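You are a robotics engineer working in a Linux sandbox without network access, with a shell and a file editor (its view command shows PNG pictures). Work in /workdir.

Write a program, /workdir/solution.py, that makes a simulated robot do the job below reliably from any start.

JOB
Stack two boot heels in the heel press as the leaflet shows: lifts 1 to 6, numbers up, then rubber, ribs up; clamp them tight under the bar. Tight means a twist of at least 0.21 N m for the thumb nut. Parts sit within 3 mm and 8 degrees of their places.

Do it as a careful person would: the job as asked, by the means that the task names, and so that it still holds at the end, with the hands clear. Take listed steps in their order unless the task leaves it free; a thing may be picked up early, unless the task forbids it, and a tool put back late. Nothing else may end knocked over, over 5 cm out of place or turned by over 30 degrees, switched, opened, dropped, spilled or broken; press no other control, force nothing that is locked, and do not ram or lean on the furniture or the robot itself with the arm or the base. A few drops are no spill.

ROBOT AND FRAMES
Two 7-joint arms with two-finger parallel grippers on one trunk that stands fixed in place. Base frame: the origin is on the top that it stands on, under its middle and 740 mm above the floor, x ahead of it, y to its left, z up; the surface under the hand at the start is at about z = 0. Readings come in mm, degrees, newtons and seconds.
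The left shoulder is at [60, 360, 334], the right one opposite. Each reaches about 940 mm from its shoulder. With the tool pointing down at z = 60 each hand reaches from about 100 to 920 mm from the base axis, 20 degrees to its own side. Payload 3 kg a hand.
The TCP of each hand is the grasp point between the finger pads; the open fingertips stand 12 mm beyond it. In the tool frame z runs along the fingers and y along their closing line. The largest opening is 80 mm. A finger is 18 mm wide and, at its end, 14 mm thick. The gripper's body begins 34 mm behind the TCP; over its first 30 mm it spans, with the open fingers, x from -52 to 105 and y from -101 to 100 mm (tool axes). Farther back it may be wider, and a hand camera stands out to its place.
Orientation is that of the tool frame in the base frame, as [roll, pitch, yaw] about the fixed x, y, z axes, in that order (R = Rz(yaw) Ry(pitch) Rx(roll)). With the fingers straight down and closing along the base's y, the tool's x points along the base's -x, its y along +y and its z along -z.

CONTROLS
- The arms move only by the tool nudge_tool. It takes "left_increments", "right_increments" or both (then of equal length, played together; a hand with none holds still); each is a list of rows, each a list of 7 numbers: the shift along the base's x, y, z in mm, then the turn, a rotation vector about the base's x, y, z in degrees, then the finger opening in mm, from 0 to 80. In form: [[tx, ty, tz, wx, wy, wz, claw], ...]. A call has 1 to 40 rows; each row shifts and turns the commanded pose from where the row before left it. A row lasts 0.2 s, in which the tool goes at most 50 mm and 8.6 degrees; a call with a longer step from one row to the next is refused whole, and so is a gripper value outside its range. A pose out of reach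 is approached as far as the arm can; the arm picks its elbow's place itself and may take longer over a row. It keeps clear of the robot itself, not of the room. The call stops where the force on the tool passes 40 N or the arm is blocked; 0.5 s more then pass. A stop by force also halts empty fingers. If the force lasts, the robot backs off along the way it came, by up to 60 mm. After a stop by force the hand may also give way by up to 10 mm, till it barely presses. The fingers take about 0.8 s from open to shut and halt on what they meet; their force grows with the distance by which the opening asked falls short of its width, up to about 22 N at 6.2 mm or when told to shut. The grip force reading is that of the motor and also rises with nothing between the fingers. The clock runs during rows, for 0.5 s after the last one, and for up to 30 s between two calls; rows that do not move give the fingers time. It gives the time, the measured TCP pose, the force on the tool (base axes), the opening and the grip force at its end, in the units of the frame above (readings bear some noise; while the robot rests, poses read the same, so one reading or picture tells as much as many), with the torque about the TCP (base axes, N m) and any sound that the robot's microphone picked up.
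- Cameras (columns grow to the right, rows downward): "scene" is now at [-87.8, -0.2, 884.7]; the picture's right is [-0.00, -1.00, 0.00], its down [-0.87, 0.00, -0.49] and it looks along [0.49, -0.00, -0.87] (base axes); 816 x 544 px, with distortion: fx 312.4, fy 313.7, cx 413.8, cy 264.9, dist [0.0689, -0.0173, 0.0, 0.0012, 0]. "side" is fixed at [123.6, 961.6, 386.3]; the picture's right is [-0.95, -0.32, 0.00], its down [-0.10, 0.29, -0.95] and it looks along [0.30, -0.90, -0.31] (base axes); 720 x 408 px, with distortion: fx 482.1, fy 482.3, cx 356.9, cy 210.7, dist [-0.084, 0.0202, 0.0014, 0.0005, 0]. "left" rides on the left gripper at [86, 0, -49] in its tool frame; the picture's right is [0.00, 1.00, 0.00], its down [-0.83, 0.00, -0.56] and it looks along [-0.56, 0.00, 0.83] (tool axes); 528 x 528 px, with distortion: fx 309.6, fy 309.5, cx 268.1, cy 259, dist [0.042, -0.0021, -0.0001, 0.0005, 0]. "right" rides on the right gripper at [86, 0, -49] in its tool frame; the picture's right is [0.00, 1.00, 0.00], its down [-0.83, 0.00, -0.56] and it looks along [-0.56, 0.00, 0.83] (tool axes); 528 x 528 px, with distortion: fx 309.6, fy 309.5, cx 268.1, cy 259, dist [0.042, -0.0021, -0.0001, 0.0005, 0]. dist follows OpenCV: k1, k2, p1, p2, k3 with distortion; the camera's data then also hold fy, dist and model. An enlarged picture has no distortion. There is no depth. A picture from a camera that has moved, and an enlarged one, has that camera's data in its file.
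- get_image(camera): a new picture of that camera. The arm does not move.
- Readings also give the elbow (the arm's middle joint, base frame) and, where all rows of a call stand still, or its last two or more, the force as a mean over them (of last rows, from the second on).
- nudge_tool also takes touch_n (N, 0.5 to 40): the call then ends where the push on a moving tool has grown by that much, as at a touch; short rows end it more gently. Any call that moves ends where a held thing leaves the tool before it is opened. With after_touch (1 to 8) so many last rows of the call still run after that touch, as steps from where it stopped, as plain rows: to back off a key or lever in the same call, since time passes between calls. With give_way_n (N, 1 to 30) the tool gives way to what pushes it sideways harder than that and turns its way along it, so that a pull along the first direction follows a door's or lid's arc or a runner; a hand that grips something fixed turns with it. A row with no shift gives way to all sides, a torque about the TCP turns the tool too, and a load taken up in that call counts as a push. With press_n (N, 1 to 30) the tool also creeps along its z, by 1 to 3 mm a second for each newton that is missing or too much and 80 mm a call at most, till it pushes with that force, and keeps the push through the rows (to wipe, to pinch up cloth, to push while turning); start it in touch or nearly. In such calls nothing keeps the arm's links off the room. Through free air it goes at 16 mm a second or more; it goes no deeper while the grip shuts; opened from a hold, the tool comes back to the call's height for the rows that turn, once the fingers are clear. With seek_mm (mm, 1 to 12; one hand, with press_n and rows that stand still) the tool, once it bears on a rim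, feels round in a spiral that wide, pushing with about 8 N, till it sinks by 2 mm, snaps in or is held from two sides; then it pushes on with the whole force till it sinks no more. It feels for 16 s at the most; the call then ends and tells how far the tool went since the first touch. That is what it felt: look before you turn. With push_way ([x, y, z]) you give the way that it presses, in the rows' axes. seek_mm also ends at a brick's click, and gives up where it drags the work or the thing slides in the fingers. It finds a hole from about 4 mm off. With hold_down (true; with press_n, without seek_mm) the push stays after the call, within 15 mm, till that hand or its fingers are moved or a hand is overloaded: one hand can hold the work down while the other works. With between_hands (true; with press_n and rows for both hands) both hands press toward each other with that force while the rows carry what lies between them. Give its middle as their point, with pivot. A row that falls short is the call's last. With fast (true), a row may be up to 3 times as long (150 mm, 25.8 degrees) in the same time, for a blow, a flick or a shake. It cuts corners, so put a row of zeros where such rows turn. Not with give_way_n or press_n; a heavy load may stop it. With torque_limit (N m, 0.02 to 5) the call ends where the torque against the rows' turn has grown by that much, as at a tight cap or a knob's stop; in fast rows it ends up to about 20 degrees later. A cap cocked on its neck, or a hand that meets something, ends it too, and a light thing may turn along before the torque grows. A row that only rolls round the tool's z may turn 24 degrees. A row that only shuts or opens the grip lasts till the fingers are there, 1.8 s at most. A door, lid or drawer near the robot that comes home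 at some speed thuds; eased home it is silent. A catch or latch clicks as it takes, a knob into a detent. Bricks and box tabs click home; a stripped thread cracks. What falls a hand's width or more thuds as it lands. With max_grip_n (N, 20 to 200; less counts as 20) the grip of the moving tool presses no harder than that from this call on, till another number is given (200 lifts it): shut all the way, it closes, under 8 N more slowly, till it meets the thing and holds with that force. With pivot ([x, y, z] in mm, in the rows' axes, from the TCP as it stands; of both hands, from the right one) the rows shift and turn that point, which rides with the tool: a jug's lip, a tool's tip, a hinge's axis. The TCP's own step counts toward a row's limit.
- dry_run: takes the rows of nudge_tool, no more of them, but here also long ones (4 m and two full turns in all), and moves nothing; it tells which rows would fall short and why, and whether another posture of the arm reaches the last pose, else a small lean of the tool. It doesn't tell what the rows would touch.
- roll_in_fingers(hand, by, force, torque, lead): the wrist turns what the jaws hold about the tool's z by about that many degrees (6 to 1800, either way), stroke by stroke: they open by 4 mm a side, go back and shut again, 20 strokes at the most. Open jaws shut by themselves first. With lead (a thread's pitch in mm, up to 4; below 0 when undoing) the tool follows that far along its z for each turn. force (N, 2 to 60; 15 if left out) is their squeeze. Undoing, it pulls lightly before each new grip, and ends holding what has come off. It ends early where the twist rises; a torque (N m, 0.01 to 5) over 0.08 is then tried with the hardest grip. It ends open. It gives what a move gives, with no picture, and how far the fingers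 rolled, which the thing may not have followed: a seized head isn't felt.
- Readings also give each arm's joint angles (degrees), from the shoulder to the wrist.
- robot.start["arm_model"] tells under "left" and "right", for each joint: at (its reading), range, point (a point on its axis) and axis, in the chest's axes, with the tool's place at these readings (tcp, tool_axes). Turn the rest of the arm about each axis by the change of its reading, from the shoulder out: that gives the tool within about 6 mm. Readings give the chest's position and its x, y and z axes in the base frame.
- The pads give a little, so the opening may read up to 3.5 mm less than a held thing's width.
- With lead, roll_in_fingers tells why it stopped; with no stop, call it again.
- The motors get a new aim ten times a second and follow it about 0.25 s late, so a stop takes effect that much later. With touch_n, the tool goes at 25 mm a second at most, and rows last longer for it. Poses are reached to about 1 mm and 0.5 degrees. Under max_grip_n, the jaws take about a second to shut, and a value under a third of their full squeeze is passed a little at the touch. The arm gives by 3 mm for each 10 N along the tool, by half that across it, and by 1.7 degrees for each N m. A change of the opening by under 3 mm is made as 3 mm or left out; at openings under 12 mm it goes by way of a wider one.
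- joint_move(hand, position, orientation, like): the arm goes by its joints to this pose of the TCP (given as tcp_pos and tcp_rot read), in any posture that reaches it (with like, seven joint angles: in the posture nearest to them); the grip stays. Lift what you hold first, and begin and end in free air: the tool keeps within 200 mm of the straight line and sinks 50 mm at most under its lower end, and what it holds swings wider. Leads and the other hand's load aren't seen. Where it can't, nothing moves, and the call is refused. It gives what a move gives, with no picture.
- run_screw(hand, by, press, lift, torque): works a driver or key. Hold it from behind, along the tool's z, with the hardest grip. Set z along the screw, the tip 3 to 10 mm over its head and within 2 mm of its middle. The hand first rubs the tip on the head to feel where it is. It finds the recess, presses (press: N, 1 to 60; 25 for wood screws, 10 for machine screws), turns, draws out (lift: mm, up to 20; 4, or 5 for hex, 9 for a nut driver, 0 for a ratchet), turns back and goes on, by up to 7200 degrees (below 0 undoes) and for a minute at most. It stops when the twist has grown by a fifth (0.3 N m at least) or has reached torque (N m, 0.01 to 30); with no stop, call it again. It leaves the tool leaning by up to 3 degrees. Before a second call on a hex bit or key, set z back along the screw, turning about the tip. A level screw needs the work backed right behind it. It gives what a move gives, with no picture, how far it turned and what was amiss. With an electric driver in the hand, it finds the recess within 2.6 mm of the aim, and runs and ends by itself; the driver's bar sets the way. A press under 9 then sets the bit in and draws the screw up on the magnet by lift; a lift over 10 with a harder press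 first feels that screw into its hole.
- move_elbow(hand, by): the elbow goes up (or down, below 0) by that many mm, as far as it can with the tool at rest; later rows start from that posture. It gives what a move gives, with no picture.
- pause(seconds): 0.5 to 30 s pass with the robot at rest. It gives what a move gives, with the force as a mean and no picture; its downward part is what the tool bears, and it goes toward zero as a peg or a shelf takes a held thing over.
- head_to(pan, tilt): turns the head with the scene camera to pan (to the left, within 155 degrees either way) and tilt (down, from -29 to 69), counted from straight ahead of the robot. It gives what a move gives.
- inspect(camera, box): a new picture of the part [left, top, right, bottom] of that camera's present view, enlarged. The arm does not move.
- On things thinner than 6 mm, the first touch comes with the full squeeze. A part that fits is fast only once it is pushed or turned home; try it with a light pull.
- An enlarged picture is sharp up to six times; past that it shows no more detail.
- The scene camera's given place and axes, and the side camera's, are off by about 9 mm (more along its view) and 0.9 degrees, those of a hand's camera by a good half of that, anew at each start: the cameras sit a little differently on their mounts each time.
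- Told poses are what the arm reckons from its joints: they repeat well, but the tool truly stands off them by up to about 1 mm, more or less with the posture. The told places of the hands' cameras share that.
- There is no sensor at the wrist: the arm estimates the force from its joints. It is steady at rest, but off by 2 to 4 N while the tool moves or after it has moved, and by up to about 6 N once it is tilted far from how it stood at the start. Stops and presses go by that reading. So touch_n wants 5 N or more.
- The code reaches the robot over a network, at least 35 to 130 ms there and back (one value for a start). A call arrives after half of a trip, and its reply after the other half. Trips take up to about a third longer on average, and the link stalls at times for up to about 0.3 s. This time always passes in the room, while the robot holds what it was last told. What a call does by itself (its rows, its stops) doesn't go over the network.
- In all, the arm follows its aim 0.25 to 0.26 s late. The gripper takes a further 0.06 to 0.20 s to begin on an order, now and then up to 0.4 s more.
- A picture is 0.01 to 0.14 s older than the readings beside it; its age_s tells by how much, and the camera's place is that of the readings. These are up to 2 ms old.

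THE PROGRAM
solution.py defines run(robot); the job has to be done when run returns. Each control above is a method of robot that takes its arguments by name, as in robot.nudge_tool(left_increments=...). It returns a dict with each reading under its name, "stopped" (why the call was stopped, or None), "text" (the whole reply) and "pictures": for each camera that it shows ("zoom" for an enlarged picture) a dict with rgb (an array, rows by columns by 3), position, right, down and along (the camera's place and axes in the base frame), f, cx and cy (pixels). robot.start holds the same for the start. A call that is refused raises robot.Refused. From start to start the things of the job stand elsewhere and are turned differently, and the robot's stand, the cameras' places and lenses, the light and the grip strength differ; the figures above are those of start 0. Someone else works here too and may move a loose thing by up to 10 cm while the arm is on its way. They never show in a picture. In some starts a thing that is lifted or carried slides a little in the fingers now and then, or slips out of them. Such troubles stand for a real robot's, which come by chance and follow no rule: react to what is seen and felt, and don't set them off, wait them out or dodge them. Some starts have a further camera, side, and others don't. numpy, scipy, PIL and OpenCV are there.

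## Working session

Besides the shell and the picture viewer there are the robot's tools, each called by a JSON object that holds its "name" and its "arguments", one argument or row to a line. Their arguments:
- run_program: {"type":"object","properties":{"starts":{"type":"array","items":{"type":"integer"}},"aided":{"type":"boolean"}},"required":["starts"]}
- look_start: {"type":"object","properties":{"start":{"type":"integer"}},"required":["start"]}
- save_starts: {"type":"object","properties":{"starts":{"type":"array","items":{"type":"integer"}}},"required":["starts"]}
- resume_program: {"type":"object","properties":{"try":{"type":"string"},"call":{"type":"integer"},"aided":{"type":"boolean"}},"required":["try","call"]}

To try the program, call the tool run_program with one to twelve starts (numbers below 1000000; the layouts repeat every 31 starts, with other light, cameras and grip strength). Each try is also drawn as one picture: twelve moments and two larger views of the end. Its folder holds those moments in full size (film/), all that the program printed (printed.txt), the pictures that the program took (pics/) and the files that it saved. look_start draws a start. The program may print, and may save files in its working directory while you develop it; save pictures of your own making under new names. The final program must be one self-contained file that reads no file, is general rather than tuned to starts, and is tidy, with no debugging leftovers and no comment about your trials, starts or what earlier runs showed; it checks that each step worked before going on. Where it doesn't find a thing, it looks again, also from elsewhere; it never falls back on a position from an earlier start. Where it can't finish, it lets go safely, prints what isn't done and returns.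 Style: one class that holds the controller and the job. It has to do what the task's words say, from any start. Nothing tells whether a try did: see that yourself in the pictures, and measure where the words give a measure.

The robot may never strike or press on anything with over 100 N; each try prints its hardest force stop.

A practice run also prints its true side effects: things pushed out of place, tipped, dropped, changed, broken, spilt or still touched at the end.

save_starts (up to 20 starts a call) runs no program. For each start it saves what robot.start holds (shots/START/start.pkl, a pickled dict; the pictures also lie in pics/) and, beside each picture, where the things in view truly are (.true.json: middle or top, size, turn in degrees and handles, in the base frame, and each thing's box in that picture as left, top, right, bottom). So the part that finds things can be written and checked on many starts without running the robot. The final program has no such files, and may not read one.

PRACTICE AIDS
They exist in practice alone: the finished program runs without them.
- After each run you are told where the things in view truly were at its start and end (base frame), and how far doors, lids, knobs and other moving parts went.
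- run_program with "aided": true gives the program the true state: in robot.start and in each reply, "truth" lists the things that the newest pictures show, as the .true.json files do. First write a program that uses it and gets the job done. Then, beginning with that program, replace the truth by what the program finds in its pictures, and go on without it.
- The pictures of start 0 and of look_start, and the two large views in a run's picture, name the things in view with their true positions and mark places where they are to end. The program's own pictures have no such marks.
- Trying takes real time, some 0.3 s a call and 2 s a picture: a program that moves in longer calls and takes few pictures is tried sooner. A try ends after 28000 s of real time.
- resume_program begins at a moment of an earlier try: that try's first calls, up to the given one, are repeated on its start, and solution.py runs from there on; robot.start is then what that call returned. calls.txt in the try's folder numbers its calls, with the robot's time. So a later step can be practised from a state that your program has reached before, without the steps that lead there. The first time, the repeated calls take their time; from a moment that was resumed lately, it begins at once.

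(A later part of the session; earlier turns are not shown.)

```bash
cd /workdir/dev; sed -n 1,560p src/b_job.py
```

```text
# ---------------------------------------------------------------------------- the job

CRUISE = 135.0                      # height of the TCP between places
ROOM = 7.0                          # by how much open fingers are wider than a part
PITCH, NUT_RUN = 1.25, 8.0          # of the studs' thread; from its start down to the bar
TIGHT = 0.21                        # N m
LYING = (3, 3, 0, 0, 0, 4)          # how far off a guess may be, for a thing flat on the table
POINT_DOWN = pose(turn=(0, 180, 0))
MEETING = pose((400, 0, 380))       # where one hand takes a part from the other
NEEDED = dict.fromkeys(HEEL, 2) | {"bar": 1, "nut": 2}
SYMMETRY = dict.fromkeys(HEEL, (0,)) | {"bar": (0, 180), "nut": range(0, 360, 20)}


def stance(yaw, lean, place=(0, 0, 0)):
    """A tool pose, pointing down, turned by yaw and leaning so that its camera rises."""
    return pose(place, yaw * UP) @ pose(turn=(0, lean, 0)) @ POINT_DOWN


def tip_depth(lean):
    """How far the fingertips reach below the TCP."""
    return 12 * np.cos(np.radians(lean)) + 9 * abs(np.sin(np.radians(lean)))


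def pinch(kind, yaw, lean, cost, uses, offset=0):
    """A way to hold a thing between the fingers, with their tips just off the table."""
    x, y, _ = carry(pose(turn=-yaw * UP), SHAPES[kind].rim[:, 0]).T
    between = y[abs(x - offset) < 10]
    place = (offset, (between.min() + between.max()) / 2, tip_depth(lean) + 1.3)
    return Record(tool=pose(turn=yaw * UP) @ stance(0, lean, place), width=np.ptp(between), cost=cost, uses=uses)


def dab(kind, yaw, lean):
    """A way to set the fingertips on a thing's top, near its rim."""
    width, _, height = SHAPES[kind].size
    place = (np.sign(lean) * (width / 2 - 10), 0, height + tip_depth(lean) + 1)
    return Record(tool=pose(turn=yaw * UP) @ stance(0, lean, place), width=0, cost=8, uses={"slide"})


def grips(kind):
    """Ways to take a thing, the handiest first, and their uses: to seat it in the press, which
    needs its holes in sight; to carry it elsewhere; or to slide it over the table."""
    ways = []
    if kind == "bar":
        for lean in (10, 20, 30, 42):
            cost = abs(lean - 20) / 8
            ways += [pinch(kind, 0, lean, cost, {"slide"}, offset) for offset in (80, 103)]
            for offset in np.arange(-16, min(60, 91 - lean), 12):
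                holes_hidden = offset > 1.3 * lean - 20
                ways.append(pinch(kind, 0, lean, cost + abs(offset + 4) / 6 + 3 * holes_hidden,
                                  {"seat", "slide"}, offset))
        return sorted(ways, key=lambda way: way.cost)
    if kind == "nut":
        ways += [pinch(kind, 0, lean, lean / 12, {"seat", "carry"}) for lean in (0, 15, 30, 42)]
    else:
        for yaw, lean in product((90, 0, 180, -90), range(-30, 51, 10)):
            uses = {"seat", "carry"} if lean >= -10 else {"carry"}
            ways.append(pinch(kind, yaw, lean, abs(lean - 20) / 8 + 2 * (yaw != 90), uses))
    ways += [dab(kind, yaw, lean) for yaw in ([0] if kind == "nut" else range(0, 360, 30)) for lean in (-20, 35, 50)]
    return sorted(ways, key=lambda way: way.cost)


def seats():
    """Each part's place in the press, in the leaflet's order."""
    def seat(kind, side, place, entry, slack=2.0):
        """entry: the top of what it goes onto. slack, proud: how far above its place it may
        stop, and does stand. tried: whether a part has been let go there. twists: felt on it."""
        return Record(kind=kind, side=side, frame=pose(place), entry=entry, slack=slack, proud=0.0,
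                      tried=False, twists=[])

    height, sides = PLATE_TOP, (1, -1)
    for kind in HEEL:
        size = SHAPES[kind].size
        for side in sides:
            yield seat(kind, side, (side * HEEL_X, FLAT_EDGE_Y + size[1] / 2, height), PIN_TOP)
        height += size[2]
    yield seat("bar", 0, (0, STUD_Y, height), STUD_TOP, 3)
    for side in sides:
        yield seat("nut", side, (side * STUD_X, STUD_Y, height + SHAPES["bar"].size[2]), STUD_TOP, 11)


GRIPS = {kind: grips(kind) for kind in NEEDED}


class HeelPressJob:
    """Drives both arms and does the job. A step that fails raises RuntimeError."""

    def __init__(self, robot):
        self.robot = robot
        self.now = dict(robot.start)
        self.lenses = {}
        for camera in (*HANDS, "scene"):
            picture = robot.start["pictures"][camera]
            lens = self.lenses[camera] = self.lens_of(picture)
            lens.size, lens.mount = np.array(picture["rgb"].shape[1::-1]), np.eye(4)
            lens.eye = inv(self.carrier(camera)) @ lens.eye
        self.opening, self.slant = dict.fromkeys(HANDS, 80.0), dict.fromkeys(HANDS, UP)
        self.aim = {hand: self.tool(hand) for hand in HANDS}
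        self.press = self.home = self.leaflet = self.held = self.trying = None
        self.seats, self.loose, self.placed, self.shunned = list(seats()), [], [], []
        self.surveyed = False
        self.random = np.random.default_rng(0)

    # ------------------------------------------------------------------------ readings

    def call(self, control, **arguments):
        """Uses a control, keeps its readings, and checks that a held thing is still there."""
        reply = getattr(self.robot, control)(**arguments)
        self.now.update(reply)
        if self.held and self.width(self.held.hand) < 0.6 * self.held.width:
            lost, self.held = self.held, None
            raise RuntimeError(f"the {lost.kind} slipped out of the fingers")
        return reply

    def tool(self, hand):
        turn = Rotation.from_euler("xyz", self.now[f"{hand}_tcp_rot"], degrees=True)
        return pose(self.now[f"{hand}_tcp_pos"], turn.as_rotvec(degrees=True))

    def joints(self, hand):
        return np.array(self.now[f"{hand}_joint angles"], float)

    def width(self, hand):
        return self.now[f"{hand}_gripper_width"]

    def spheres_now(self, hand):
        """The whole arm as spheres (x, y, z, radius)."""
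        spheres = np.r_[ARM_SPHERES, gripper_spheres(self.width(hand))]
        return np.c_[arm_spheres(hand, self.joints(hand), spheres), spheres[:, 4]]

    # ------------------------------------------------------------------------ the room

    def place_of(self, seat):
        return raised(self.press @ seat.frame, max(0, seat.proud))

    def things(self, apart_from=None):
        """Boxes round the loose parts and those in the press."""
        return ([body(thing.kind, thing.frame) for thing in self.loose if thing is not apart_from]
                + [body(seat.kind, self.place_of(seat)) for seat in self.placed if seat is not apart_from])

    def posts(self):
        """Boxes round the press's studs and pins."""
        posts = [(side * STUD_X, STUD_Y, STUD_TOP, 4) for side in (-1, 1)]
        posts += [(side * HEEL_X + pin * PIN_X, FLAT_EDGE_Y + PIN_INSET, PIN_TOP, 2)
                  for side, pin in product((-1, 1), repeat=2)]
        return [box((x, y, top / 2), (radius, radius, top / 2 + 1), radius, self.press)
                for x, y, top, radius in posts]

    def fixtures(self):
        """Boxes round the press, the leaflet and all that stands behind the work."""
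        boxes = [box((900, 0, 135), (450, 1200, 135)), box((720, 0, 500), (100, 1500, 500))]
        if self.leaflet is not None:
            page, foot = self.leaflet @ pose(turn=(LEAFLET_SLOPE, 0, 0)), self.leaflet[:3, 3]
            boxes = [box((0, 148, -15), (214, 152, 19), 0, page),
                     box((0, 90, 20), (214, 70, 25), 0, self.leaflet),
                     box((foot[0] + 260, 0, 500), (100, 1500, 500)),
                     box((foot[0] + 170, self.press[1, 3] - 950, 135), (200, 500, 135))]
        if self.press is not None:
            boxes += self.posts() + [body("press", self.press)]
        return boxes + ARM_BASES

    def arm_gap(self, hand, joints, others):
        """How clear the arm is of itself, the mast, the room and the other arm: a row for each of
        its postures, a column for each of the other arm's."""
        spheres = np.r_[ARM_SPHERES, HAND_SPHERES[WRIST_SPHERES]]
        centres, links, radii = arm_spheres(hand, joints, spheres), spheres[:, 0], spheres[:, 4]
        inner, outer = np.nonzero((links[:, None] <= 1) & (links >= 4) | (links[:, None] <= 3) & (links == 7))
        own = norm(centres[:, inner] - centres[:, outer], axis=2) - radii[inner] - radii[outer]
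        mast = np.hypot(centres[..., 0] + 10, centres[..., 1]) - radii - 45
        upper = (links >= 2) & (links < 7)
        room = gaps(self.fixtures() + [box((0, 0, 0), (2000, 2000, 20))], centres[:, upper], radii[upper])
        apart = [(cdist(centres.reshape(-1, 3), other) - radii).min(1).reshape(-1, len(radii)) - radii
                 for other in arm_spheres(OTHER[hand], others, spheres)]
        return np.minimum(np.min([own.min(1), mast.min(1), room - 10], 0), np.min(apart, 2) - 8).T

    @staticmethod
    def hand_gap(tools, opening, boxes, load=None):
        """How clear the gripper, with its load, is of the boxes at these tool poses."""
        spheres = gripper_spheres(opening)[:, 1:]
        if load:
            half = SHAPES[load.kind].size / 2
            filling = grid(*[(span - 8, (span - 8) / np.ceil(span / 20)) for span in half[:2]], 0)
            centres = carry(load.hold, filling + half * UP)
            spheres = np.r_[spheres, np.c_[centres, np.full(len(centres), 11)]]
        return gaps(boxes, carry(tools, spheres[:, :3]), spheres[:, 3])

    # ------------------------------------------------------------------------ planning

    def strain(self, hand, joints):
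        """How awkward each posture is, with the other arm parked in each of its ways."""
        slack = np.minimum(joints - JOINT_LOW, JOINT_HIGH - joints)
        awkward = ((joints[:, 2] / 55) ** 2 + (joints[:, 4] / 70) ** 2
                   + np.maximum(0, 14 - slack).sum(1) / 6 + np.maximum(0, 45 - joints[:, 3]) / 8)
        gap, easiest = np.zeros((len(joints), len(PARKED))), awkward.argsort()[:40]
        gap[easiest] = self.arm_gap(hand, joints[easiest], PARKED)
        return np.where(gap > 6, awkward[:, None] + np.maximum(0, 35 - gap) / 6, np.inf)

    def posture(self, hand, high, low=None):
        """The easiest posture at a tool pose from which the arm also gets down to a lower one,
        and its cost, for each way of parking the other arm; None if there is none."""
        joints = solve_joints(hand, high)
        below = joints if low is None else solve_joints(hand, low)
        if not (len(joints) and len(below)):
            return None
        changes = cdist(joints, below)
        costs = np.maximum(self.strain(hand, joints), self.strain(hand, below)[changes.argmin(1)])
        costs += np.maximum(0, changes.min(1, keepdims=True) - 35) / 5
        costs += [0.3 * (not self.parked(OTHER[hand], parking)) for parking in range(len(PARKED))]
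        if costs.min() < 20:
            return Record(joints=joints[costs.argmin(0)], costs=costs.min(0))

    def descents(self, hand, low, opening, boxes, highest=None):
        """The way down to a tool pose, as a list of one or none: along the tool, or else plumb
        and ending at most so much above it."""
        slant = low[:3, 2] / low[2, 2] if highest is None else UP
        heights = np.arange(0, CRUISE - low[2, 3], 3.0)
        tools = pose(np.outer(heights, slant)) @ low
        clear = self.hand_gap(tools, opening, boxes)
        last = np.flatnonzero(clear < (1 if highest is None else 2.5)).max(initial=-1) + 1
        way = 3 * last <= (highest or 0) and self.posture(hand, tools[-1], tools[last])
        if not way:
            return []
        way.hand, way.low, way.stop, way.slant = hand, low, heights[last], slant
        failures = sum(other.hand == hand and near(other.low, low, 12, 12) for other in self.shunned)
        way.costs += np.maximum(0, way.costs - 6)
        way.costs += max(0, 6 - clear[last:].min()) ** 2 / 7 + way.stop / 8 + 5 * failures
        return [way]

    def access(self, thing, frame, highest=None):
        """A function that tells a hand's ways to hold a thing at a pose with its grip of some rank."""
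        boxes = [solid for solid in self.fixtures() + self.things(apart_from=thing)
                 if carry(solid.frame, solid.half[None] * UP)[0, 2] > frame[2, 3] + 3]

        @cache
        def ways(hand, rank):
            grip = GRIPS[thing.kind][rank]
            return [way for turn in SYMMETRY[thing.kind] for way in self.descents(
                hand, frame @ pose(turn=turn * UP) @ grip.tool, grip.width + ROOM, boxes, highest)]
        return ways

    def access_to_seat(self, thing, seat):
        """The same for a seat, where a part may be let go once it is well on its pins or studs."""
        goal = self.press @ seat.frame
        return self.access(thing, goal, max(0.0, seat.entry - 12 - goal[2, 3]))

    @staticmethod
    def transfer(kind, source, target, use="seat"):
        """The best hand, grip and postures to take a thing from one pose to another."""
        best = Record(cost=np.inf)
        for (rank, grip), hand in product(enumerate(GRIPS[kind]), HANDS):
            if grip.cost < best.cost and use in grip.uses:
                for pick in source(hand, rank):
                    for put in target(hand, rank):
                        costs = grip.cost + pick.costs + put.costs
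                        if costs.min() < best.cost and (use != "slide" or near(pick.low, put.low, np.inf, 1)):
                            best = Record(hand=hand, grip=grip, pick=pick, put=put, cost=costs.min(),
                                          parking=costs.argmin(), use=use)
        return best

    def free_places(self, thing):
        """Some handy poses on the table with room for a thing."""
        middle, radius = self.press[1, 3], norm(SHAPES[thing.kind].size[:2]) / 2 + 3
        places = pose(grid((180, 10), (300, 10), 0) + (290, middle - 20, 0), -90 * UP)
        clear = gaps(self.fixtures() + self.things(apart_from=thing), places[:, None, :3, 3], radius)
        return scattered(places[clear > 0], (360, middle - 260, 0), 70)

    def slides(self, thing):
        """Some poses that a thing can be slid to: the bar toward the right arm, a small part
        away from what is nearest to it."""
        start, boxes = thing.frame, self.fixtures() + self.things(apart_from=thing)
        outline = SHAPES[thing.kind].rim[::3, 0]
        places = around(start, (180, 60), (40, 20)) if thing.kind == "bar" else around(start, (60, 15), (60, 15))
        sweeps = np.linspace(start, places, 12, axis=1)[:, 2:]
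        clear = gaps([solid for solid in boxes if not solid.skin], carry(sweeps, outline), 3).min(1)
        places = places[(clear > 0) & (gaps(boxes, carry(places, outline), 3) > 0)]
        if thing.kind == "bar":
            return scattered(places, start[:3, 3] + (60, -200, 0), 70)
        trials = start[:3, 3] + circle(0, 0, 40, 20)
        return scattered(places, 3 * trials[gaps(boxes, trials[:, None], 0).argmax()] - 2 * start[:3, 3], 25)
< truncated lines 280-291 >
..., "carry", 3) for place in free]
        relays += [(place, "slide", 3 if thing.kind == "bar" else 14) for place in self.slides(thing)]
        relays += [(place @ pose(turn=turn * UP), "carry", 22) for turn in (90, 180, 270) for place in free]
        for place, use, good_enough in relays:
            if least > good_enough:
                halfway = self.access(thing, place)
                first = self.transfer(thing.kind, source, halfway, use)
                if first.cost < least and (use == "carry" or self.hand_passes(first)):
                    if (cost := first.cost + self.transfer(thing.kind, halfway, target).cost) < least:
                        best, least = first, cost - 2
        if best.cost == np.inf:
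            raise RuntimeError(f"neither hand can bring the {thing.kind} to the press")
        return best

    def plan_handover(self):
        """How the other hand takes the held part from behind, in the air, and lays it down."""
        held, hand, best = self.held, OTHER[self.held.hand], Record(cost=np.inf)
        over = pose(SHAPES[held.kind].size[2] * UP, (0, 180, 0))
        places = [self.access(held, place @ pose(turn=turn * UP))
                  for place in self.free_places(held)[:3] for turn in (0, 90, 180, 270)]
        for rank, grip in enumerate(GRIPS[held.kind]):
            crosswise = abs(held.plan.grip.tool[:3, 1] @ grip.tool[:3, 1]) < 0.5
            if not (grip.width and crosswise and 0 < grip.tool[2, 0] < 0.4):
                continue
            put = min((way for ways in places for way in ways(hand, rank)),
                      key=lambda way: way.costs.min(), default=None)
            for spin in range(0, 360, 30) if put else ():
                frame = MEETING @ pose(turn=(90 if hand == "left" else -90, 0, 0)) @ pose(turn=spin * UP)
                low = frame @ over @ grip.tool
                give = self.posture(held.hand, frame @ inv(held.hold))
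                take = give and self.posture(hand, low @ pose(-90 * UP), low)
                if take and (cost := give.costs[held.plan.parking] + take.costs.min() + put.costs.min()) < best.cost:
                    best = Record(hand=hand, grip=grip, pick=put, parking=put.costs.argmin(), cost=cost, over=over,
                                  give=give.joints[held.plan.parking], take=take.joints[take.costs.argmin()])
        if best.cost == np.inf:
            raise RuntimeError(f"the hands have no room to turn the {held.kind} over")
        return best

    def plan_strokes(self, seat):
        """The hand, grip and posture that give long, easy strokes clockwise on a nut."""
        ways, best = self.access(seat, self.press @ seat.frame, 0), Record(cost=np.inf)
        for (rank, grip), hand in product(enumerate(GRIPS["nut"]), HANDS):
            for first in ways(hand, rank) if grip.width else ():
                costs = first.costs
                for sweep in range(20, 121, 20):
                    turned = first.low @ inv(grip.tool) @ pose(turn=-sweep * UP) @ grip.tool
                    there = [way.costs for way in ways(hand, rank) if near(way.low, turned, 1, 1)]
                    costs = np.maximum(costs, there[0] if there else np.inf)
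                    if (cost := grip.cost + costs.min() + 240 / sweep) < best.cost:
                        best = Record(grip=grip, way=first, sweep=sweep, cost=cost, parking=costs.argmin())
        if best.cost == np.inf:
            raise RuntimeError("neither hand has room to turn the nut")
        return best

    def clearance(self, hand, joints):
        """How clear of everything the arm, its hand and its load are in each of these postures."""
        other_fingers = box((0, 0, -5), (32, 55, 25), 0, self.tool(OTHER[hand]))
        boxes = self.fixtures() + self.things() + [box((0, 0, 0), (2000, 2000, 40)), other_fingers]
        load = self.held if self.held and self.held.hand == hand else None
        return np.minimum(self.arm_gap(hand, joints, self.joints(OTHER[hand])[None])[:, 0],
                          self.hand_gap(tool_at(hand, joints), self.opening[hand], boxes, load))

    def leg_is_clear(self, hand, start, end, margin):
        joints = np.linspace(start, end, 3 + int(abs(end - start).max() / 4))
        tips = tool_at(hand, joints)[:, :3, 3]
        return (norm(tips - np.linspace(tips[0], tips[-1], len(tips)), axis=1).max() < 150
                and tips[:, 2].min() > tips[[0, -1], 2].min() - 30
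                and self.clearance(hand, joints).min() > margin)

    def stopovers(self, hand, ends, margin):
        """Clear postures for a way between two others: upright ones, and such farther ahead at each end."""
        line, (fold, share) = np.linspace(*ends, 400), self.random.random((2, 400, 1))
        upright = np.c_[line[:, 0] + 0.8 * line[:, 2], (0, 0, 120, 0, 60) + fold * (-40, 0, 30, 0, 20), line[:, 6]]
        groups = [line + np.minimum(1.4 * share, 1) * (upright - line) + self.random.normal(0, 10, (400, 7))]
        for end, tool in zip(ends, tool_at(hand, ends)):
            shifts = product((0, 90, 200), [0], (60, 200))
            joints = np.concatenate([solve_joints(hand, pose(shift) @ tool) for shift in shifts])
            groups.append(joints[norm(joints - end, axis=1).argsort()[:60]])
        groups = [np.clip(group, JOINT_LOW, JOINT_HIGH) for group in groups if len(group)]
        return np.concatenate([self.random.permutation(group[self.clearance(hand, group) > margin])[:50]
                               for group in groups])

    def route(self, hand, goal, direct):
        """Postures that lead to the goal by clear legs, if any: the shortest way through scattered ones."""
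        ends = np.array([self.joints(hand), goal])
        margin = min(20, self.clearance(hand, ends).min() - 3)
        if direct and self.leg_is_clear(hand, *ends, margin):
            return [goal]
        nodes = np.r_[ends, self.stopovers(hand, ends, margin + 10)]
        lengths, checked = norm(nodes[:, None] - nodes, axis=2) + 25, set()
        lengths[0, 1] = lengths[1, 0] = 0
        for _ in range(900):
            toward_goal = dijkstra(lengths, indices=1, return_predecessors=True)[1]
            if toward_goal[0] < 0:
                break
            path = [0]
            while path[-1] != 1:
                path.append(toward_goal[path[-1]])
            for leg in zip(path, path[1:]):
                if leg not in checked and not self.leg_is_clear(hand, *nodes[list(leg)], margin):
                    lengths[leg] = lengths[leg[::-1]] = 0
                    break
                checked.add(leg)
            else:
                return nodes[path[1:]]
        return []

    # ------------------------------------------------------------------------ moving

    def nudge(self, hand, rows, **options):
        rows = [[*map(float, row), float(self.opening[hand])] for row in rows]
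        return self.call("nudge_tool", **{f"{hand}_increments": rows}, **options)

    def glide(self, hand, goal, step=25.0, settle=2, **options):
        """Moves the tool in a straight line. Tells whether it arrived."""
        start = self.aim[hand]
        change = np.r_[goal[:3, 3] - start[:3, 3], turn_of(goal @ inv(start))]
        parts = int(np.clip(np.ceil(max(norm(change[:3]) / step, norm(change[3:]) / 7.5)), 1, 38))
        stopped = self.nudge(hand, [change / parts] * parts + [np.zeros(6)] * settle, **options)["stopped"]
        arrived = not stopped and near(self.tool(hand), goal, 4, 3)
        self.aim[hand] = goal if arrived else self.tool(hand)
        return arrived

    def move(self, hand, goal, **options):
        """The same, where the tool has to arrive."""
        if not self.glide(hand, goal, **options):
            raise RuntimeError(f"the {hand} hand did not get there ({self.now['stopped'] or 'out of reach'})")

    def set_fingers(self, hand, opening):
        self.opening[hand] = min(opening, 80)
        self.nudge(hand, np.zeros((2, 6)))

    def hop(self, hand, joints):
        """Takes an arm to a posture in one move of its joints. Tells whether the robot found a way."""
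        tool = tool_at(hand, joints)
        angles = Rotation.from_matrix(tool[:3, :3]).as_euler("xyz", degrees=True)
        try:
            stopped = self.call("joint_move", hand=hand, position=tool[:3, 3].tolist(),
                                orientation=angles.tolist(), like=joints.tolist())["stopped"]
        except self.robot.Refused:
            return False
        self.aim[hand] = self.tool(hand) if stopped else tool
        if stopped:
            raise RuntimeError(f"the {hand} arm was stopped: {stopped}")
        return True

    def swing(self, hand, goal):
        """Takes an arm to a posture by a clear route."""
        for attempt in range(5):
            route = self.route(hand, goal, direct=attempt == 0)
            if len(route) and all(self.hop(hand, joints) for joints in route):
                return
        raise RuntimeError(f"no clear way for the {hand} arm")

    def rise(self, hand):
        """Takes the hand back up the way that it came down; by its joints, if it sticks on that way."""
        tool, slant, self.slant[hand] = self.aim[hand], self.slant[hand], UP
        goal = pose((CRUISE - tool[2, 3]) * slant) @ tool
        if tool[2, 3] < CRUISE - 20 and not self.glide(hand, goal, step=15) and self.aim[hand][2, 3] < CRUISE - 20:
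            joints = solve_joints(hand, goal)
            if self.now["stopped"] or not len(joints):
                raise RuntimeError(f"the {hand} hand does not come up")
            self.swing(hand, joints[norm(joints - self.joints(hand), axis=1).argmin()])

    def travel(self, hand, goal):
        self.rise(hand)
        self.swing(hand, goal)

    def parked(self, hand, parking=slice(None)):
        return (abs(PARKED[parking] - self.joints(hand)).max(-1) < 18).any()

    def park(self, hand):
        if not self.parked(hand):
            self.travel(hand, PARKED[0])

    def reach(self, hand, way, parking):
        """Takes an arm to a planned posture, once the other arm is parked as the plan has it."""
        if not self.parked(OTHER[hand], parking):
            if not self.held:
                self.park(hand)
            self.travel(OTHER[hand], PARKED[parking])
        self.travel(hand, way.joints[parking])

    # ------------------------------------------------------------------------ looking

    @staticmethod
    def lens_of(picture):
        axes = Rotation.from_matrix(np.c_[picture["right"], picture["down"], picture["along"]])
        return Record(eye=pose(picture["position"], axes.as_rotvec(degrees=True)), focal=picture["f"],
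                      centre=np.array([picture["cx"], picture["cy"]]))

    def carrier(self, camera):
        return self.tool(camera) if camera in HANDS else np.eye(4)

    def look(self, camera, centre=None, radius=None):
        """A new picture: the whole view, or the part of it round a point."""
        lens = self.lenses[camera]
        middle, half = lens.size / 2, lens.size / 2
        if centre is not None:
            pixel, scale = project(lens, carry(inv(self.carrier(camera)), centre[None]))
            half = half * min(1, radius / scale[0] / half.min())
            middle = np.clip(pixel[0], half, lens.size - half)
        corners = np.r_[middle - half, middle + half].round().astype(int).tolist()
        picture = self.call("inspect", camera=camera, box=corners)["pictures"]["zoom"]
        shot = self.lens_of(picture)
        shot.eye = shot.eye @ lens.mount
        shot.image = picture["rgb"].astype(np.float32)
        shot.slopes = slopes(shot.image, 1.0)
        shot.spheres = np.concatenate([self.spheres_now(hand) for hand in HANDS if hand != camera])
        if camera in HANDS:
            fingers = gripper_spheres(self.width(camera))[len(HAND_SPHERES):]
            shot.spheres = np.r_[shot.spheres, np.c_[carry(self.tool(camera), fingers[:, 1:4]), fingers[:, 4]]]
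        return shot

    def viewpoint(self, hand, target, distance, yaw, lean):
        """A posture in which the hand's camera looks at a point, or None."""
        tool = stance(yaw, lean)
        tool[:3, 3] = target - carry(tool @ self.lenses[hand].eye, distance * UP[None])[0]
        if self.hand_gap(tool, 80, self.fixtures()) > 25:
            return self.posture(hand, tool)

    def look_from(self, hand, view, target, radius):
        """A picture from a viewpoint, or None if the arm does not get there."""
        try:
            self.reach(hand, view, view.costs.argmin())
        except RuntimeError:
            return None
        self.set_fingers(hand, 80)
        return self.look(hand, target, radius)

    def look_over(self, target, distance=280):
        """A picture of a place from whichever hand sees it best, or None."""
        views = [(view.costs.min() + abs(lean - 30) / 10, hand, view)
                 for hand, yaw, lean in product(HANDS, range(-90, 91, 45), (30, 10))
                 if (view := self.viewpoint(hand, target, distance, yaw, lean))]
        for _, hand, view in sorted(views, key=lambda view: view[0])[:3]:
            if shot := self.look_from(hand, view, target, 0.6 * distance):
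                return shot
        return None

    def sight_press(self, shot, guess, span, spread=(3, 3, 6, 1, 1, 2)):
        """The press as a picture shows it, searched for within span of the guess, or None."""
        if span > 20:
            guess = search(shot, "press", around(guess, (span, 7), (span, 7), yaw=(36, 4)), 7)
        if span:
            guess = search(shot, "press", around(guess, (16, 2), (16, 2), yaw=(5, 1)), 2)
        blockers = [body(seat.kind, guess @ inv(self.press) @ self.place_of(seat)) for seat in self.placed]
        if self.held:
            blockers.append(body(self.held.kind, self.tool(self.held.hand) @ self.held.hold))
        found = fit(shot, "press", guess, spread, blockers)
        return found.frame if found.match > 0.7 and found.seen > (0.3 if span else 0.14) else None

    def find_press(self):
        """Finds the press with the head's camera, else with the hands' cameras."""
        shot = self.look("scene")
        for y in (200, 400, 0):
            guess = search(shot, "press", around(pose((240, y, 0), -90 * UP), (160, 8), (120, 8), yaw=(40, 5)), 8)
            self.press = self.sight_press(self.look("scene", guess[:3, 3], 170), guess, 20)
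            if self.press is not None:
                return
        for y in (400, 200, 0, -200):
            shot = self.look_over(np.array([240.0, y, 0]), 400)
            self.press = shot and self.sight_press(shot, pose((240, y, 0), -90 * UP), 140)
            if self.press is not None:
                return
        raise RuntimeError("the press is nowhere to be seen")

    def find_leaflet(self):
        guess = pose((540, self.press[1, 3], 4), -90 * UP)
        shot = self.look("scene", guess[:3, 3] + (60, 0, 100), 290)
```

```bash
cd /workdir/dev; sed -n 561,1080p src/b_job.py
```

```text
        self.leaflet = search(shot, "leaflet", around(guess, (180, 6), (114, 6), yaw=(12, 2)), 6)

    def correct_mount(self, camera, sightings, spread):
        """Finds how a camera sits on its mount, and where the press stands, from views of the press."""
        lens, corners = self.lenses[camera], np.array(rectangle(232, 96, PLATE_TOP))

        def unpack(x):
            return pose(x[:3], x[3:6]), self.press @ pose((*x[6:8], 0), x[8] * UP)

        def misfit(x):
            mount, press = unpack(x)
            errors = []
            for shot, seen in sightings:
                pixels, scale = project(shot, carry(seen, corners))
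                moved = shot.eye @ inv(mount) @ inv(shot.eye) @ press
                errors.append((project(shot, carry(moved, corners))[0] - pixels) * scale[:, None] / 0.4)
            return np.r_[np.ravel(errors), x / spread]

        mount, self.press = unpack(least_squares(misfit, np.zeros(9)).x)
        lens.mount = lens.mount @ mount

    def calibrate(self):
        """Ties each camera to the arms by looking at the press from several sides."""
        self.press = pose(self.press[:3, 3] * (1, 1, 0), turn_of(self.press) * UP)
        doubt = 20
        for hand in HANDS:
            target = self.press[:3, 3] + PLATE_TOP * UP
            views = []
            for yaw in range(-120, 121, 20):
                choices = (self.viewpoint(hand, target, 240, yaw, lean) for lean in (10, 25, 45))
                views += islice((view for view in choices if view and view.costs.min() < 4), 1)
            sightings = []
            for index in sorted({0, len(views) // 2, len(views) - 1} if views else ()):
                shot = self.look_from(hand, views[index], target, 140)
                seen = shot and self.sight_press(shot, self.press, 42)
                if seen is not None:
                    sightings.append((shot, seen))
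            if sightings:
                self.correct_mount(hand, sightings, (5, 5, 5, 0.5, 0.5, 0.5, doubt, doubt, doubt / 5))
                doubt = 1
            self.park(hand)
        shot = self.look("scene", self.press[:3, 3], 170)
        seen = self.sight_press(shot, self.press, 42, (3, 3, 12, 0, 0, 2))
        if seen is not None:
            self.correct_mount("scene", [(shot, seen)], (9, 9, 12, 0.9, 0.9, 0.9, 0.1, 0.1, 0.02))

    def identify(self, shot, spot):
        """The part that lies at a coloured spot, told by its colour, size and holes, or None."""
        colour, fits = colour_of(shot, spot + 9 * UP, 12), []
        for kind in NEEDED:
            if SHAPES[kind].colour == colour:
                turns = 0 if kind == "nut" else (176, 8)
                guess = search(shot, kind, around(pose(spot), (10, 2), (10, 2), yaw=turns), 2)
                fits.append(fit(shot, kind, guess, LYING))
        best = max(fits, key=merit, default=None)
        return best if best and self.convincing(best, seen=0.7) else None

    @staticmethod
    def convincing(found, seen=0.3, holes=0.55):
        least = {"bar": 0.4, "nut": 0.6, "rubber": 0.65}.get(found.kind, 0.75)
        return found.seen > seen and found.match > least and found.holes >= holes

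    def forget(self, frame):
        self.loose = [thing for thing in self.loose if norm(thing.frame[:2, 3] - frame[:2, 3]) > 20]

    def note(self, found):
        self.forget(found.frame)
        self.loose.append(found)

    def scan(self, shot, centre, span):
        """Brings the list of loose parts up to date with a picture."""
        blockers = self.fixtures()[:2] + [body(seat.kind, self.place_of(seat)) for seat in self.placed]
        ring = np.array(circle(0, 0, 8, 40))
        self.loose = [thing for thing in self.loose if thing.kind == "bar"
                      or abs(thing.frame[:3, 3] - centre).max() > span - 40
                      or not visible(shot, carry(thing.frame, ring), blockers).all()]
        for spot in coloured_spots(shot, centre, span, blockers):
            if found := self.identify(shot, spot):
                self.note(found)

    def scan_for_bar(self, shot, centre):
        guess = search(shot, "bar", around(pose(centre, -90 * UP), (112, 4), (112, 4), yaw=(44, 2)), 4)
        found = fit(shot, "bar", guess, LYING)
        if self.convincing(found, seen=0.6):
            self.loose = [thing for thing in self.loose if thing.kind != "bar"] + [found]

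    def missing(self):
        known = [thing.kind for thing in self.loose + self.placed]
        return [kind for kind, number in NEEDED.items() if known.count(kind) < number]

    def check_press(self):
        """Finds the press anew, from above."""
        shot = self.look_over(self.press[:3, 3], 300)
        return shot and (self.update_press(shot, span=120) or self.update_press(shot))

    def survey(self):
        """Looks the table over with the head's camera, then with the hands' while parts are missing."""
        if self.loose:
            self.check_press()
        for hand in HANDS:
            self.park(hand)
        middle = self.press[:3, 3] * (1, 1, 0)
        behind = middle + (110, 0, 0)
        if "bar" in self.missing():
            self.scan_for_bar(self.look("scene", behind, 200), behind)
        for x, y in product((190, 420), (-280, 0, 280)):
            centre = np.array([x, middle[1] + y, 0])
            shot = self.look("scene", centre, 200)
            self.scan(shot, centre, 210)
        whole = self.look("scene")
        places = [np.array([x, middle[1] + y, 0.0]) for x, y in product((170, 310, 450), range(-320, 321, 160))]
        patch = grid((80, 20), (80, 20), 0)
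        for centre in sorted(places, key=lambda place: visible(whole, place + patch).mean()):
            if not self.missing():
                break
            if shot := self.look_over(centre):
                self.scan(shot, centre, 190)
                if "bar" in self.missing():
                    self.scan_for_bar(shot, centre)
        self.surveyed = True

    # ------------------------------------------------------------------------ handling

    def approach(self, thing, plan):
        """Brings the hand over a thing on the table, and gives what a close look shows of it."""
        hand, grip, way = plan.hand, plan.grip, plan.pick
        self.trying = way
        self.reach(hand, way, plan.parking)
        self.opening[hand], self.slant[hand] = grip.width + ROOM, way.slant
        length = SHAPES[thing.kind].size[0]
        self.move(hand, pose(max(45, length / 2) * way.slant) @ way.low)
        shot = self.look(hand, thing.frame[:3, 3], 50 + length / 2)
        turns = 0 if thing.kind == "nut" else (6, 1.5)
        guess = search(shot, thing.kind, around(way.low @ inv(grip.tool), (10, 2), (10, 2), yaw=turns), 2)
        found = fit(shot, thing.kind, guess, (3, 3, 0.7, 0, 0, 4 * bool(turns)))
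        self.forget(thing.frame)
        if not self.convincing(found, holes=0.4):
            raise RuntimeError(f"the {thing.kind} is no longer where it lay")
        self.loose.append(found)
        if norm(found.frame[:2, 3] - thing.frame[:2, 3]) > 8:
            raise RuntimeError(f"the {thing.kind} has shifted")
        found.face_down = face_down(shot, found)
        found.frame[2, 3] = thing.frame[2, 3]
        low = found.frame @ grip.tool
        self.move(hand, pose(20 * way.slant) @ low)
        if not self.glide(hand, low, step=4, touch_n=7) and self.tool(hand)[2, 3] > low[2, 3] + 2.5:
            raise RuntimeError(f"a finger met something beside the {thing.kind}")
        return found

    def close_on(self, kind, frame, plan):
        """Shuts the fingers on a thing at a pose. Tells whether they hold it."""
        hand, width = plan.hand, plan.grip.width
        self.set_fingers(hand, 0)
        holding = 0.88 * width < self.width(hand) < width + 2
        if holding:
            self.held = Record(kind=kind, hand=hand, width=width, plan=plan, hold=inv(self.tool(hand)) @ frame)
        return holding

    def sight_held(self, shot):
        """Measures how the held thing sits in the fingers."""
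        kind, tool = self.held.kind, self.tool(self.held.hand)
        spread = {"nut": (2, 2, 1, 2, 2, 0), "bar": (3, 1, 1.5, 1.5, 3, 1.5)}.get(kind, (2, 2, 1.5, 4, 4, 3))
        found = fit(shot, kind, tool @ self.held.hold, np.divide(spread, (2, 2, 3, 6, 6, 2)), reach=2)
        if merit(found) < 1.3:
            slips = around(tool, (14, 2), 0, (4, 2), 0, (40, 4), (12, 4)) @ self.held.hold
            for guess in (found.frame, search(shot, kind, slips, 2)):
                other = fit(shot, kind, guess, spread)
                if self.convincing(other, holes=0) and merit(other) > merit(found) + 0.08:
                    found = other
        if not self.convincing(found, holes=0):
            raise RuntimeError(f"the {kind} does not sit as it should in the fingers")
        self.held.hold = inv(tool) @ found.frame

    def sight_both(self, hand):
        """Measures the held thing and the press in one picture, stepping aside if it hides the press."""
        here = self.tool(hand)
        for aside in (0, -40, 40):
            if aside:
                self.move(hand, pose(aside * self.press[:3, 1]) @ raised(here, max(0, CRUISE - here[2, 3])))
            shot = self.look(hand)
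            self.sight_held(shot)
            if self.update_press(shot) or self.update_press(shot, span=120):
                return
        raise RuntimeError("the press is out of sight")

    def let_go(self, hand):
        """Opens the fingers and takes the hand up."""
        width, self.held = self.held.width if self.held else self.width(hand), None
        self.set_fingers(hand, width + ROOM)
        self.rise(hand)

    def look_again(self, hand, kind, place):
        """Looks how a thing lies that the hand has just left on the table."""
        self.rise(hand)
        shot = self.look(hand)
        if kind == "bar":
            self.scan_for_bar(shot, place[:3, 3])
        else:
            self.scan(shot, place[:3, 3], 70)

    def slide(self, thing, plan):
        """Slides a thing over the table to a free place, between the fingers or under their tips."""
        hand, place, self.held = plan.hand, plan.put.low @ inv(plan.grip.tool), None
        options = {} if plan.grip.width else {"press_n": 8, "push_way": [0, 0, -1]}
        if options:
            self.glide(hand, self.aim[hand], settle=5, **options)
        self.glide(hand, pose((place - thing.frame)[:3, 3]) @ self.aim[hand], step=4, **options)
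        self.loose.append(Record(kind=thing.kind, frame=place))
        if not options:
            self.set_fingers(hand, plan.grip.width + ROOM)
        self.glide(hand, raised(self.aim[hand], 8))
        self.look_again(hand, thing.kind, place)

    def set_down(self, way):
        """Carries the held thing to a place on the table."""
        hand, kind, plan = way.hand, self.held.kind, self.held.plan
        self.reach(hand, way, plan.parking)
        self.slant[hand] = way.slant
        self.move(hand, pose(30 * way.slant) @ way.low)
        self.glide(hand, raised(way.low, 0.5), step=4, touch_n=7)
        self.let_go(hand)
        self.look_again(hand, kind, way.low @ inv(plan.grip.tool))

    def turn_over(self):
        """Lays the held part down with its other face up, by way of the other hand."""
        giver, kind, plan = self.held.hand, self.held.kind, self.plan_handover()
        say("handover", plan.cost, plan.give.round(), plan.take.round(), plan.pick.low[:2, 3]) #DEV
        self.travel(giver, plan.give)
        self.sight_held(self.look(giver))
        frame = self.tool(giver) @ self.held.hold @ plan.over
        low = frame @ plan.grip.tool @ pose(UP)
        self.travel(plan.hand, plan.take)
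        self.opening[plan.hand] = plan.grip.width + 2 * ROOM
        self.move(plan.hand, low @ pose(-25 * UP))
        self.glide(plan.hand, low, step=4, touch_n=7)
        leaving = giver if self.close_on(kind, frame, plan) else plan.hand
        self.set_fingers(leaving, 80)
        self.move(leaving, self.aim[leaving] @ pose(-90 * UP), step=12)
        self.set_down(self.held.plan.pick)

    def thread(self, seat, plan):
        """Lowers the held part onto its pins or studs, as far as the hand can follow it."""
        hand, way = plan.hand, plan.put
        target = inv(self.press) @ way.low @ inv(plan.grip.tool)
        bottom = target[2, 3] + way.stop
        low_enough = max(bottom + seat.slack, PIN_TOP - 10)

        def tool_for(height):
            tool = raised(self.press @ target, height - target[2, 3]) @ inv(self.held.hold)
            if not near(tool, raised(way.low, height - target[2, 3]), 12, 12):
                raise RuntimeError(f"the {seat.kind} or the press has shifted")
            return tool

        def height():
            return (self.tool(hand) @ self.held.hold)[2, 3]

        self.trying = way
        self.travel(hand, way.joints[plan.parking])
        self.nudge(hand, np.zeros((1, 6)))
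        self.sight_both(hand)
        for attempt in range(4):
            self.move(hand, tool_for(seat.entry + 10))
            shot = self.look(hand)
            self.sight_held(shot)
            self.update_press(shot, (1, 1, 0.5, 0, 0, 0.3))
            target[:2, 3] += ASIDE(attempt) #DEV
            self.move(hand, tool_for(seat.entry + 4), step=3)
            self.glide(hand, tool_for(bottom), step=2, touch_n=7)
            if attempt and height() > seat.entry - 5:
                self.nudge(hand, np.zeros((2, 6)), press_n=8, seek_mm=3, push_way=[0, 0, -1])
                say("seek", self.now["text"][:300]) #DEV
                self.aim[hand] = self.tool(hand)
            if low_enough < height() < seat.entry - 2:
                self.glide(hand, raised(self.aim[hand], bottom - height()), step=2, touch_n=10)
            found = fit(self.look(hand), seat.kind, self.tool(hand) @ self.held.hold, np.full(6, 0.5),
                        self.posts(), reach=1)
            say("thread", (inv(self.press @ target) @ self.tool(hand) @ self.held.hold)[:3, 3], found.match, way.stop) #DEV
            if height() <= low_enough and self.convincing(found, holes=0):
                seat.tried = True
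                if seat.kind == "nut":
                    seat.proud = min(NUT_RUN, height() - bottom + 2)
                return
        raise RuntimeError(f"the {seat.kind} does not go on")

    def cramped(self, bar, seat):
        """Whether no hand gets the bar into the press with a grip near its middle."""
        ways = self.access_to_seat(bar, seat)
        return not any(ways(hand, rank) for hand in HANDS
                       for rank, grip in enumerate(GRIPS["bar"]) if grip.tool[0, 3] < 40)

    def make_room(self):
        """Draws the press a little away from the nearer arm's base, by the stud at its far end."""
        base = min((solid.frame for solid in ARM_BASES), key=lambda base: norm((base - self.press)[:2, 3]))
        stud = max((raised(self.press @ seat.frame, -22) for seat in self.seats[-2:]),
                   key=lambda stud: norm((stud - base)[:2, 3]))
        ways = self.access(Record(kind="nut"), stud, 0)
        plan = self.transfer("nut", ways, ways)
        if plan.cost == np.inf:
            raise RuntimeError("the press stands too close to an arm's base")
        hand, low, away = plan.hand, plan.pick.low, (stud - base)[:3, 3] * (1, 1, 0)
        self.trying = plan.pick
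        self.reach(hand, plan.pick, plan.parking)
        self.set_fingers(hand, plan.grip.width)
        if not self.glide(hand, low, step=4, touch_n=7):
            raise RuntimeError("a finger met something beside the stud")
        self.set_fingers(hand, 0)
        self.glide(hand, pose(18 * away / norm(away)) @ low, step=2, touch_n=20)
        self.set_fingers(hand, plan.grip.width)
        self.rise(hand)
        if not self.check_press():
            raise RuntimeError("the press is out of sight")

    def update_press(self, shot, spread=(2, 2, 1, 0, 0, 1), span=0):
        """Takes the press's pose from a picture. Tells whether that shows it."""
        seen = self.sight_press(shot, self.press, span, spread)
        if seen is not None:
            self.press = seen
        return seen is not None

    def confirm(self, seat, shot):
        """Counts a seat as filled if a picture shows its part in place."""
        self.placed.append(seat)
        self.update_press(shot)
        found = fit(shot, seat.kind, self.place_of(seat), (1, 1, 2, 2, 2, 2 * (seat.kind != "nut")), reach=2)
        off = inv(self.place_of(seat)) @ found.frame
        say("seated", seat.kind, off[:3, 3], turn_of(off), found.match, found.holes) #DEV
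        if self.convincing(found, holes=0) and norm(off[:2, 3]) < 3 and near(off, np.eye(4), 5.5, 6):
            return True
        self.placed.pop()
        return False

    def fill(self, seat):
        """Fetches the part for a seat and puts it there, or at least where it is easier to take.
        Tells whether it is in its seat."""
        middle = self.place_of(seat)[:3, 3]
        if seat.tried and (shot := self.look_over(middle, 220)) and self.confirm(seat, shot):
            return True
        if seat.kind in self.missing() or not self.surveyed:
            self.survey()
        things = [thing for thing in self.loose if thing.kind == seat.kind]
        if not things or seat.tried and seat.kind in self.missing():
            raise RuntimeError(f"the {seat.kind} is not to be seen")
        thing = max(things, key=lambda thing: seat.side * (inv(self.press) @ thing.frame)[0, 3])
        while seat.kind == "bar" and self.cramped(thing, seat) and norm((self.press - self.home)[:2, 3]) < 22:
            self.make_room()
            say("room", self.press[:2, 3], turn_of(self.press)) #DEV
        plan = self.plan(thing, seat)
        say("plan", seat.kind, seat.side, thing.frame[:2, 3], plan.hand, plan.cost, plan.parking, "direct" if plan.use == "seat" else plan.use, plan.put.low[:2, 3].round(), turn_of(plan.grip.tool @ inv(POINT_DOWN)).round(), plan.grip.tool[:2, 3].round()) #DEV
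        found = self.approach(thing, plan)
        if plan.grip.width and not self.close_on(found.kind, found.frame, plan):
            raise RuntimeError(f"the fingers did not close on the {found.kind}")
        self.forget(found.frame)
        if plan.use == "slide":
            self.slide(found, plan)
        elif found.face_down:
            self.turn_over()
        elif plan.use == "carry":
            self.set_down(plan.put)
        else:
            self.thread(seat, plan)
            self.let_go(plan.hand)
            return self.confirm(seat, self.look(plan.hand, self.press[:3, 3] + middle * UP, 140))
        return False

    # ------------------------------------------------------------------------ the nuts

    def nut_offset(self, hand, seat, tool):
        """How far beside a tool pose the nut is seen to stand: the press may creep under the strokes."""
        place = self.place_of(seat)
        shot = self.look(hand, place[:3, 3], 55)
        found = fit(shot, "nut", search(shot, "nut", around(place, (8, 1), (8, 1)), 1), (2, 2, 1, 0, 0, 0))
        if not self.convincing(found, holes=0):
            raise RuntimeError("the nut is not on its stud")
        say("nut", (inv(place) @ found.frame)[:3, 3], seat.proud) #DEV
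        self.press = pose((found.frame - place)[:3, 3] * (1, 1, 0)) @ self.press
        return (found.frame - tool)[:3, 3] * (1, 1, 0)

    def room_to_turn(self, hand, drop, sweep):
        """How far the hand, once lower by drop, can turn clockwise without the arm changing posture."""
        wrist = self.joints(hand)[6]
        sweep = int(min(sweep, JOINT_HIGH[6] - wrist if hand == "right" else wrist - JOINT_LOW[6]))
        opening = self.opening[hand]
        rows = [[0, 0, -drop, 0, 0, 0, opening]] + [[0, 0, 0, 0, 0, -5, opening]] * (sweep // 5)
        short = re.search(r"fall short: row (\d+)", self.call("dry_run", **{f"{hand}_increments": rows})["text"])
        return 5 * (int(short[1]) - 3) if short else sweep

    def stroke(self, hand, angle, width):
        """Grips the nut, turns it clockwise and opens again. Gives the twist that it took."""
        start = self.aim[hand]
        self.set_fingers(hand, 0)
        if self.width(hand) < width - 4:
            raise RuntimeError("the fingers did not close on the nut")
        self.move(hand, pose(start[:3, 3], -angle * UP) @ pose(-start[:3, 3]) @ start, settle=0)
        loaded = self.now[f"{hand}_wrist_torque"][2]
        self.set_fingers(hand, width + ROOM)
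        return loaded - self.now[f"{hand}_wrist_torque"][2]

    @staticmethod
    def tight_strokes(seat):
        return sum(twist > TIGHT + 0.02 for twist in seat.twists)

    def screw(self, seat, height):
        """Turns a nut down to a height over the bar, counted by turns, or till it has twice felt tight."""
        plan = self.plan_strokes(seat)
        hand, width, self.trying = plan.way.hand, plan.grip.width, plan.way
        self.reach(hand, plan.way, plan.parking)
        self.set_fingers(hand, width + ROOM)
        self.update_press(self.look(hand))
        start = raised(plan.way.low, 2)
        sweep = self.room_to_turn(hand, float(self.aim[hand][2, 3] - start[2, 3]), plan.sweep)
        say("strokes", seat.side, hand, plan.cost, plan.sweep, sweep, turn_of(plan.grip.tool @ inv(POINT_DOWN)).round()) #DEV
        if sweep < 15:
            raise RuntimeError("the arm has no room to turn the nut")
        start = pose(self.nut_offset(hand, seat, start)) @ start
        self.move(hand, raised(start, 25))
        if not self.glide(hand, start, step=4, touch_n=7):
            raise RuntimeError("a finger met something beside the nut")
        enough, angle = self.tight_strokes(seat) + 2, min(sweep, 30)
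        while seat.proud > height and self.tight_strokes(seat) < enough:
            if len(seat.twists) % 4 == 0 and norm(offset := self.nut_offset(hand, seat, start)) > 2:
                start = pose(offset) @ start
            self.move(hand, start)
            if seat.proud > 1.7:
                angle = sweep
            elif angle > 45 or self.tight_strokes(seat) + 2 == enough or seat.twists[-1] < TIGHT:
                angle = min(sweep, 45) * self.random.uniform(0.5, 1)
            seat.twists.append(self.stroke(hand, angle, width))
            seat.proud -= angle / 360 * PITCH
            say("twist", seat.side, round(angle), seat.twists[-1], seat.proud) #DEV
        self.rise(hand)
        return True

    def clamp(self):
        """Screws the nuts down by turns, as one alone would tip the bar, till both are tight."""
        nuts = self.seats[-2:]
        for _ in range(8):
            for seat in nuts:
                self.persist(self.screw, seat, min(1.2, seat.proud - 0.8))
            if min(map(self.tight_strokes, nuts)) >= 4:
                return
        if min(max(seat.twists) for seat in nuts) < TIGHT:
            raise RuntimeError("a nut does not come tight")

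    # ------------------------------------------------------------------------ the whole job

    def prepare(self):
        """Gets the arms out of the way and finds everything."""
        for hand in HANDS:
            x, _, z = self.tool(hand)[:3, 3]
            self.glide(hand, raised(self.aim[hand], max(0, 390 - z)), touch_n=15)
            self.glide(hand, pose((min(0, 440 - x), 0, 0)) @ self.aim[hand], touch_n=15)
        for hand in HANDS:
            self.park(hand)
        self.find_press()
        self.find_leaflet()
        self.calibrate()
        self.find_leaflet()
        self.home = self.press
        return True

    def recover(self):
        """Frees the hands after a mishap; a held part goes back to where it lay."""
        self.shunned += [self.trying] if self.trying else []
        self.trying, self.surveyed = None, False
        for hand in HANDS:
            self.aim[hand] = self.tool(hand)
            if self.opening[hand] == 0 and not self.held:
                self.let_go(hand)
            self.rise(hand)
        if self.held:
            self.set_down(self.held.plan.pick)

    def persist(self, step, *arguments):
        """Repeats a step until it tells that it is done."""
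        trouble = None
        for _ in range(14):
            try:
                if trouble:
                    self.recover()
                trouble = None
                if step(*arguments):
                    return
            except (RuntimeError, self.robot.Refused) as error:
                trouble = str(error)
                print(f"Trying again: {trouble}.")
                say("TROUBLE", trouble) #DEV
        raise RuntimeError(trouble or "a part does not stay in its place")

    def withdraw(self):
        """Leaves both hands empty and clear of the work."""
        self.recover()
        for hand in HANDS:
            self.park(hand)
        return True

    def run(self):
        try:
            if self.leaflet is not None: self.prepare = lambda: True #DEV
            self.persist(self.prepare)
            for seat in self.seats:
                if any(seat is other for other in self.placed): continue #DEV
                checkpoint(self) #DEV
                self.persist(self.fill, seat)
            checkpoint(self) #DEV
            self.clamp()
            print("Both heels are stacked and clamped.")
        except RuntimeError as trouble:
            undone = [seat.kind for seat in self.seats[len(self.placed):]]
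            print(f"Giving up: {trouble}. Not done: {', '.join(undone + ['tightening'])}.")
        try:
            self.persist(self.withdraw)
        except RuntimeError as trouble:
            print(f"The hands could not be withdrawn: {trouble}.")


def run(robot):
    HeelPressJob(robot).run()
```

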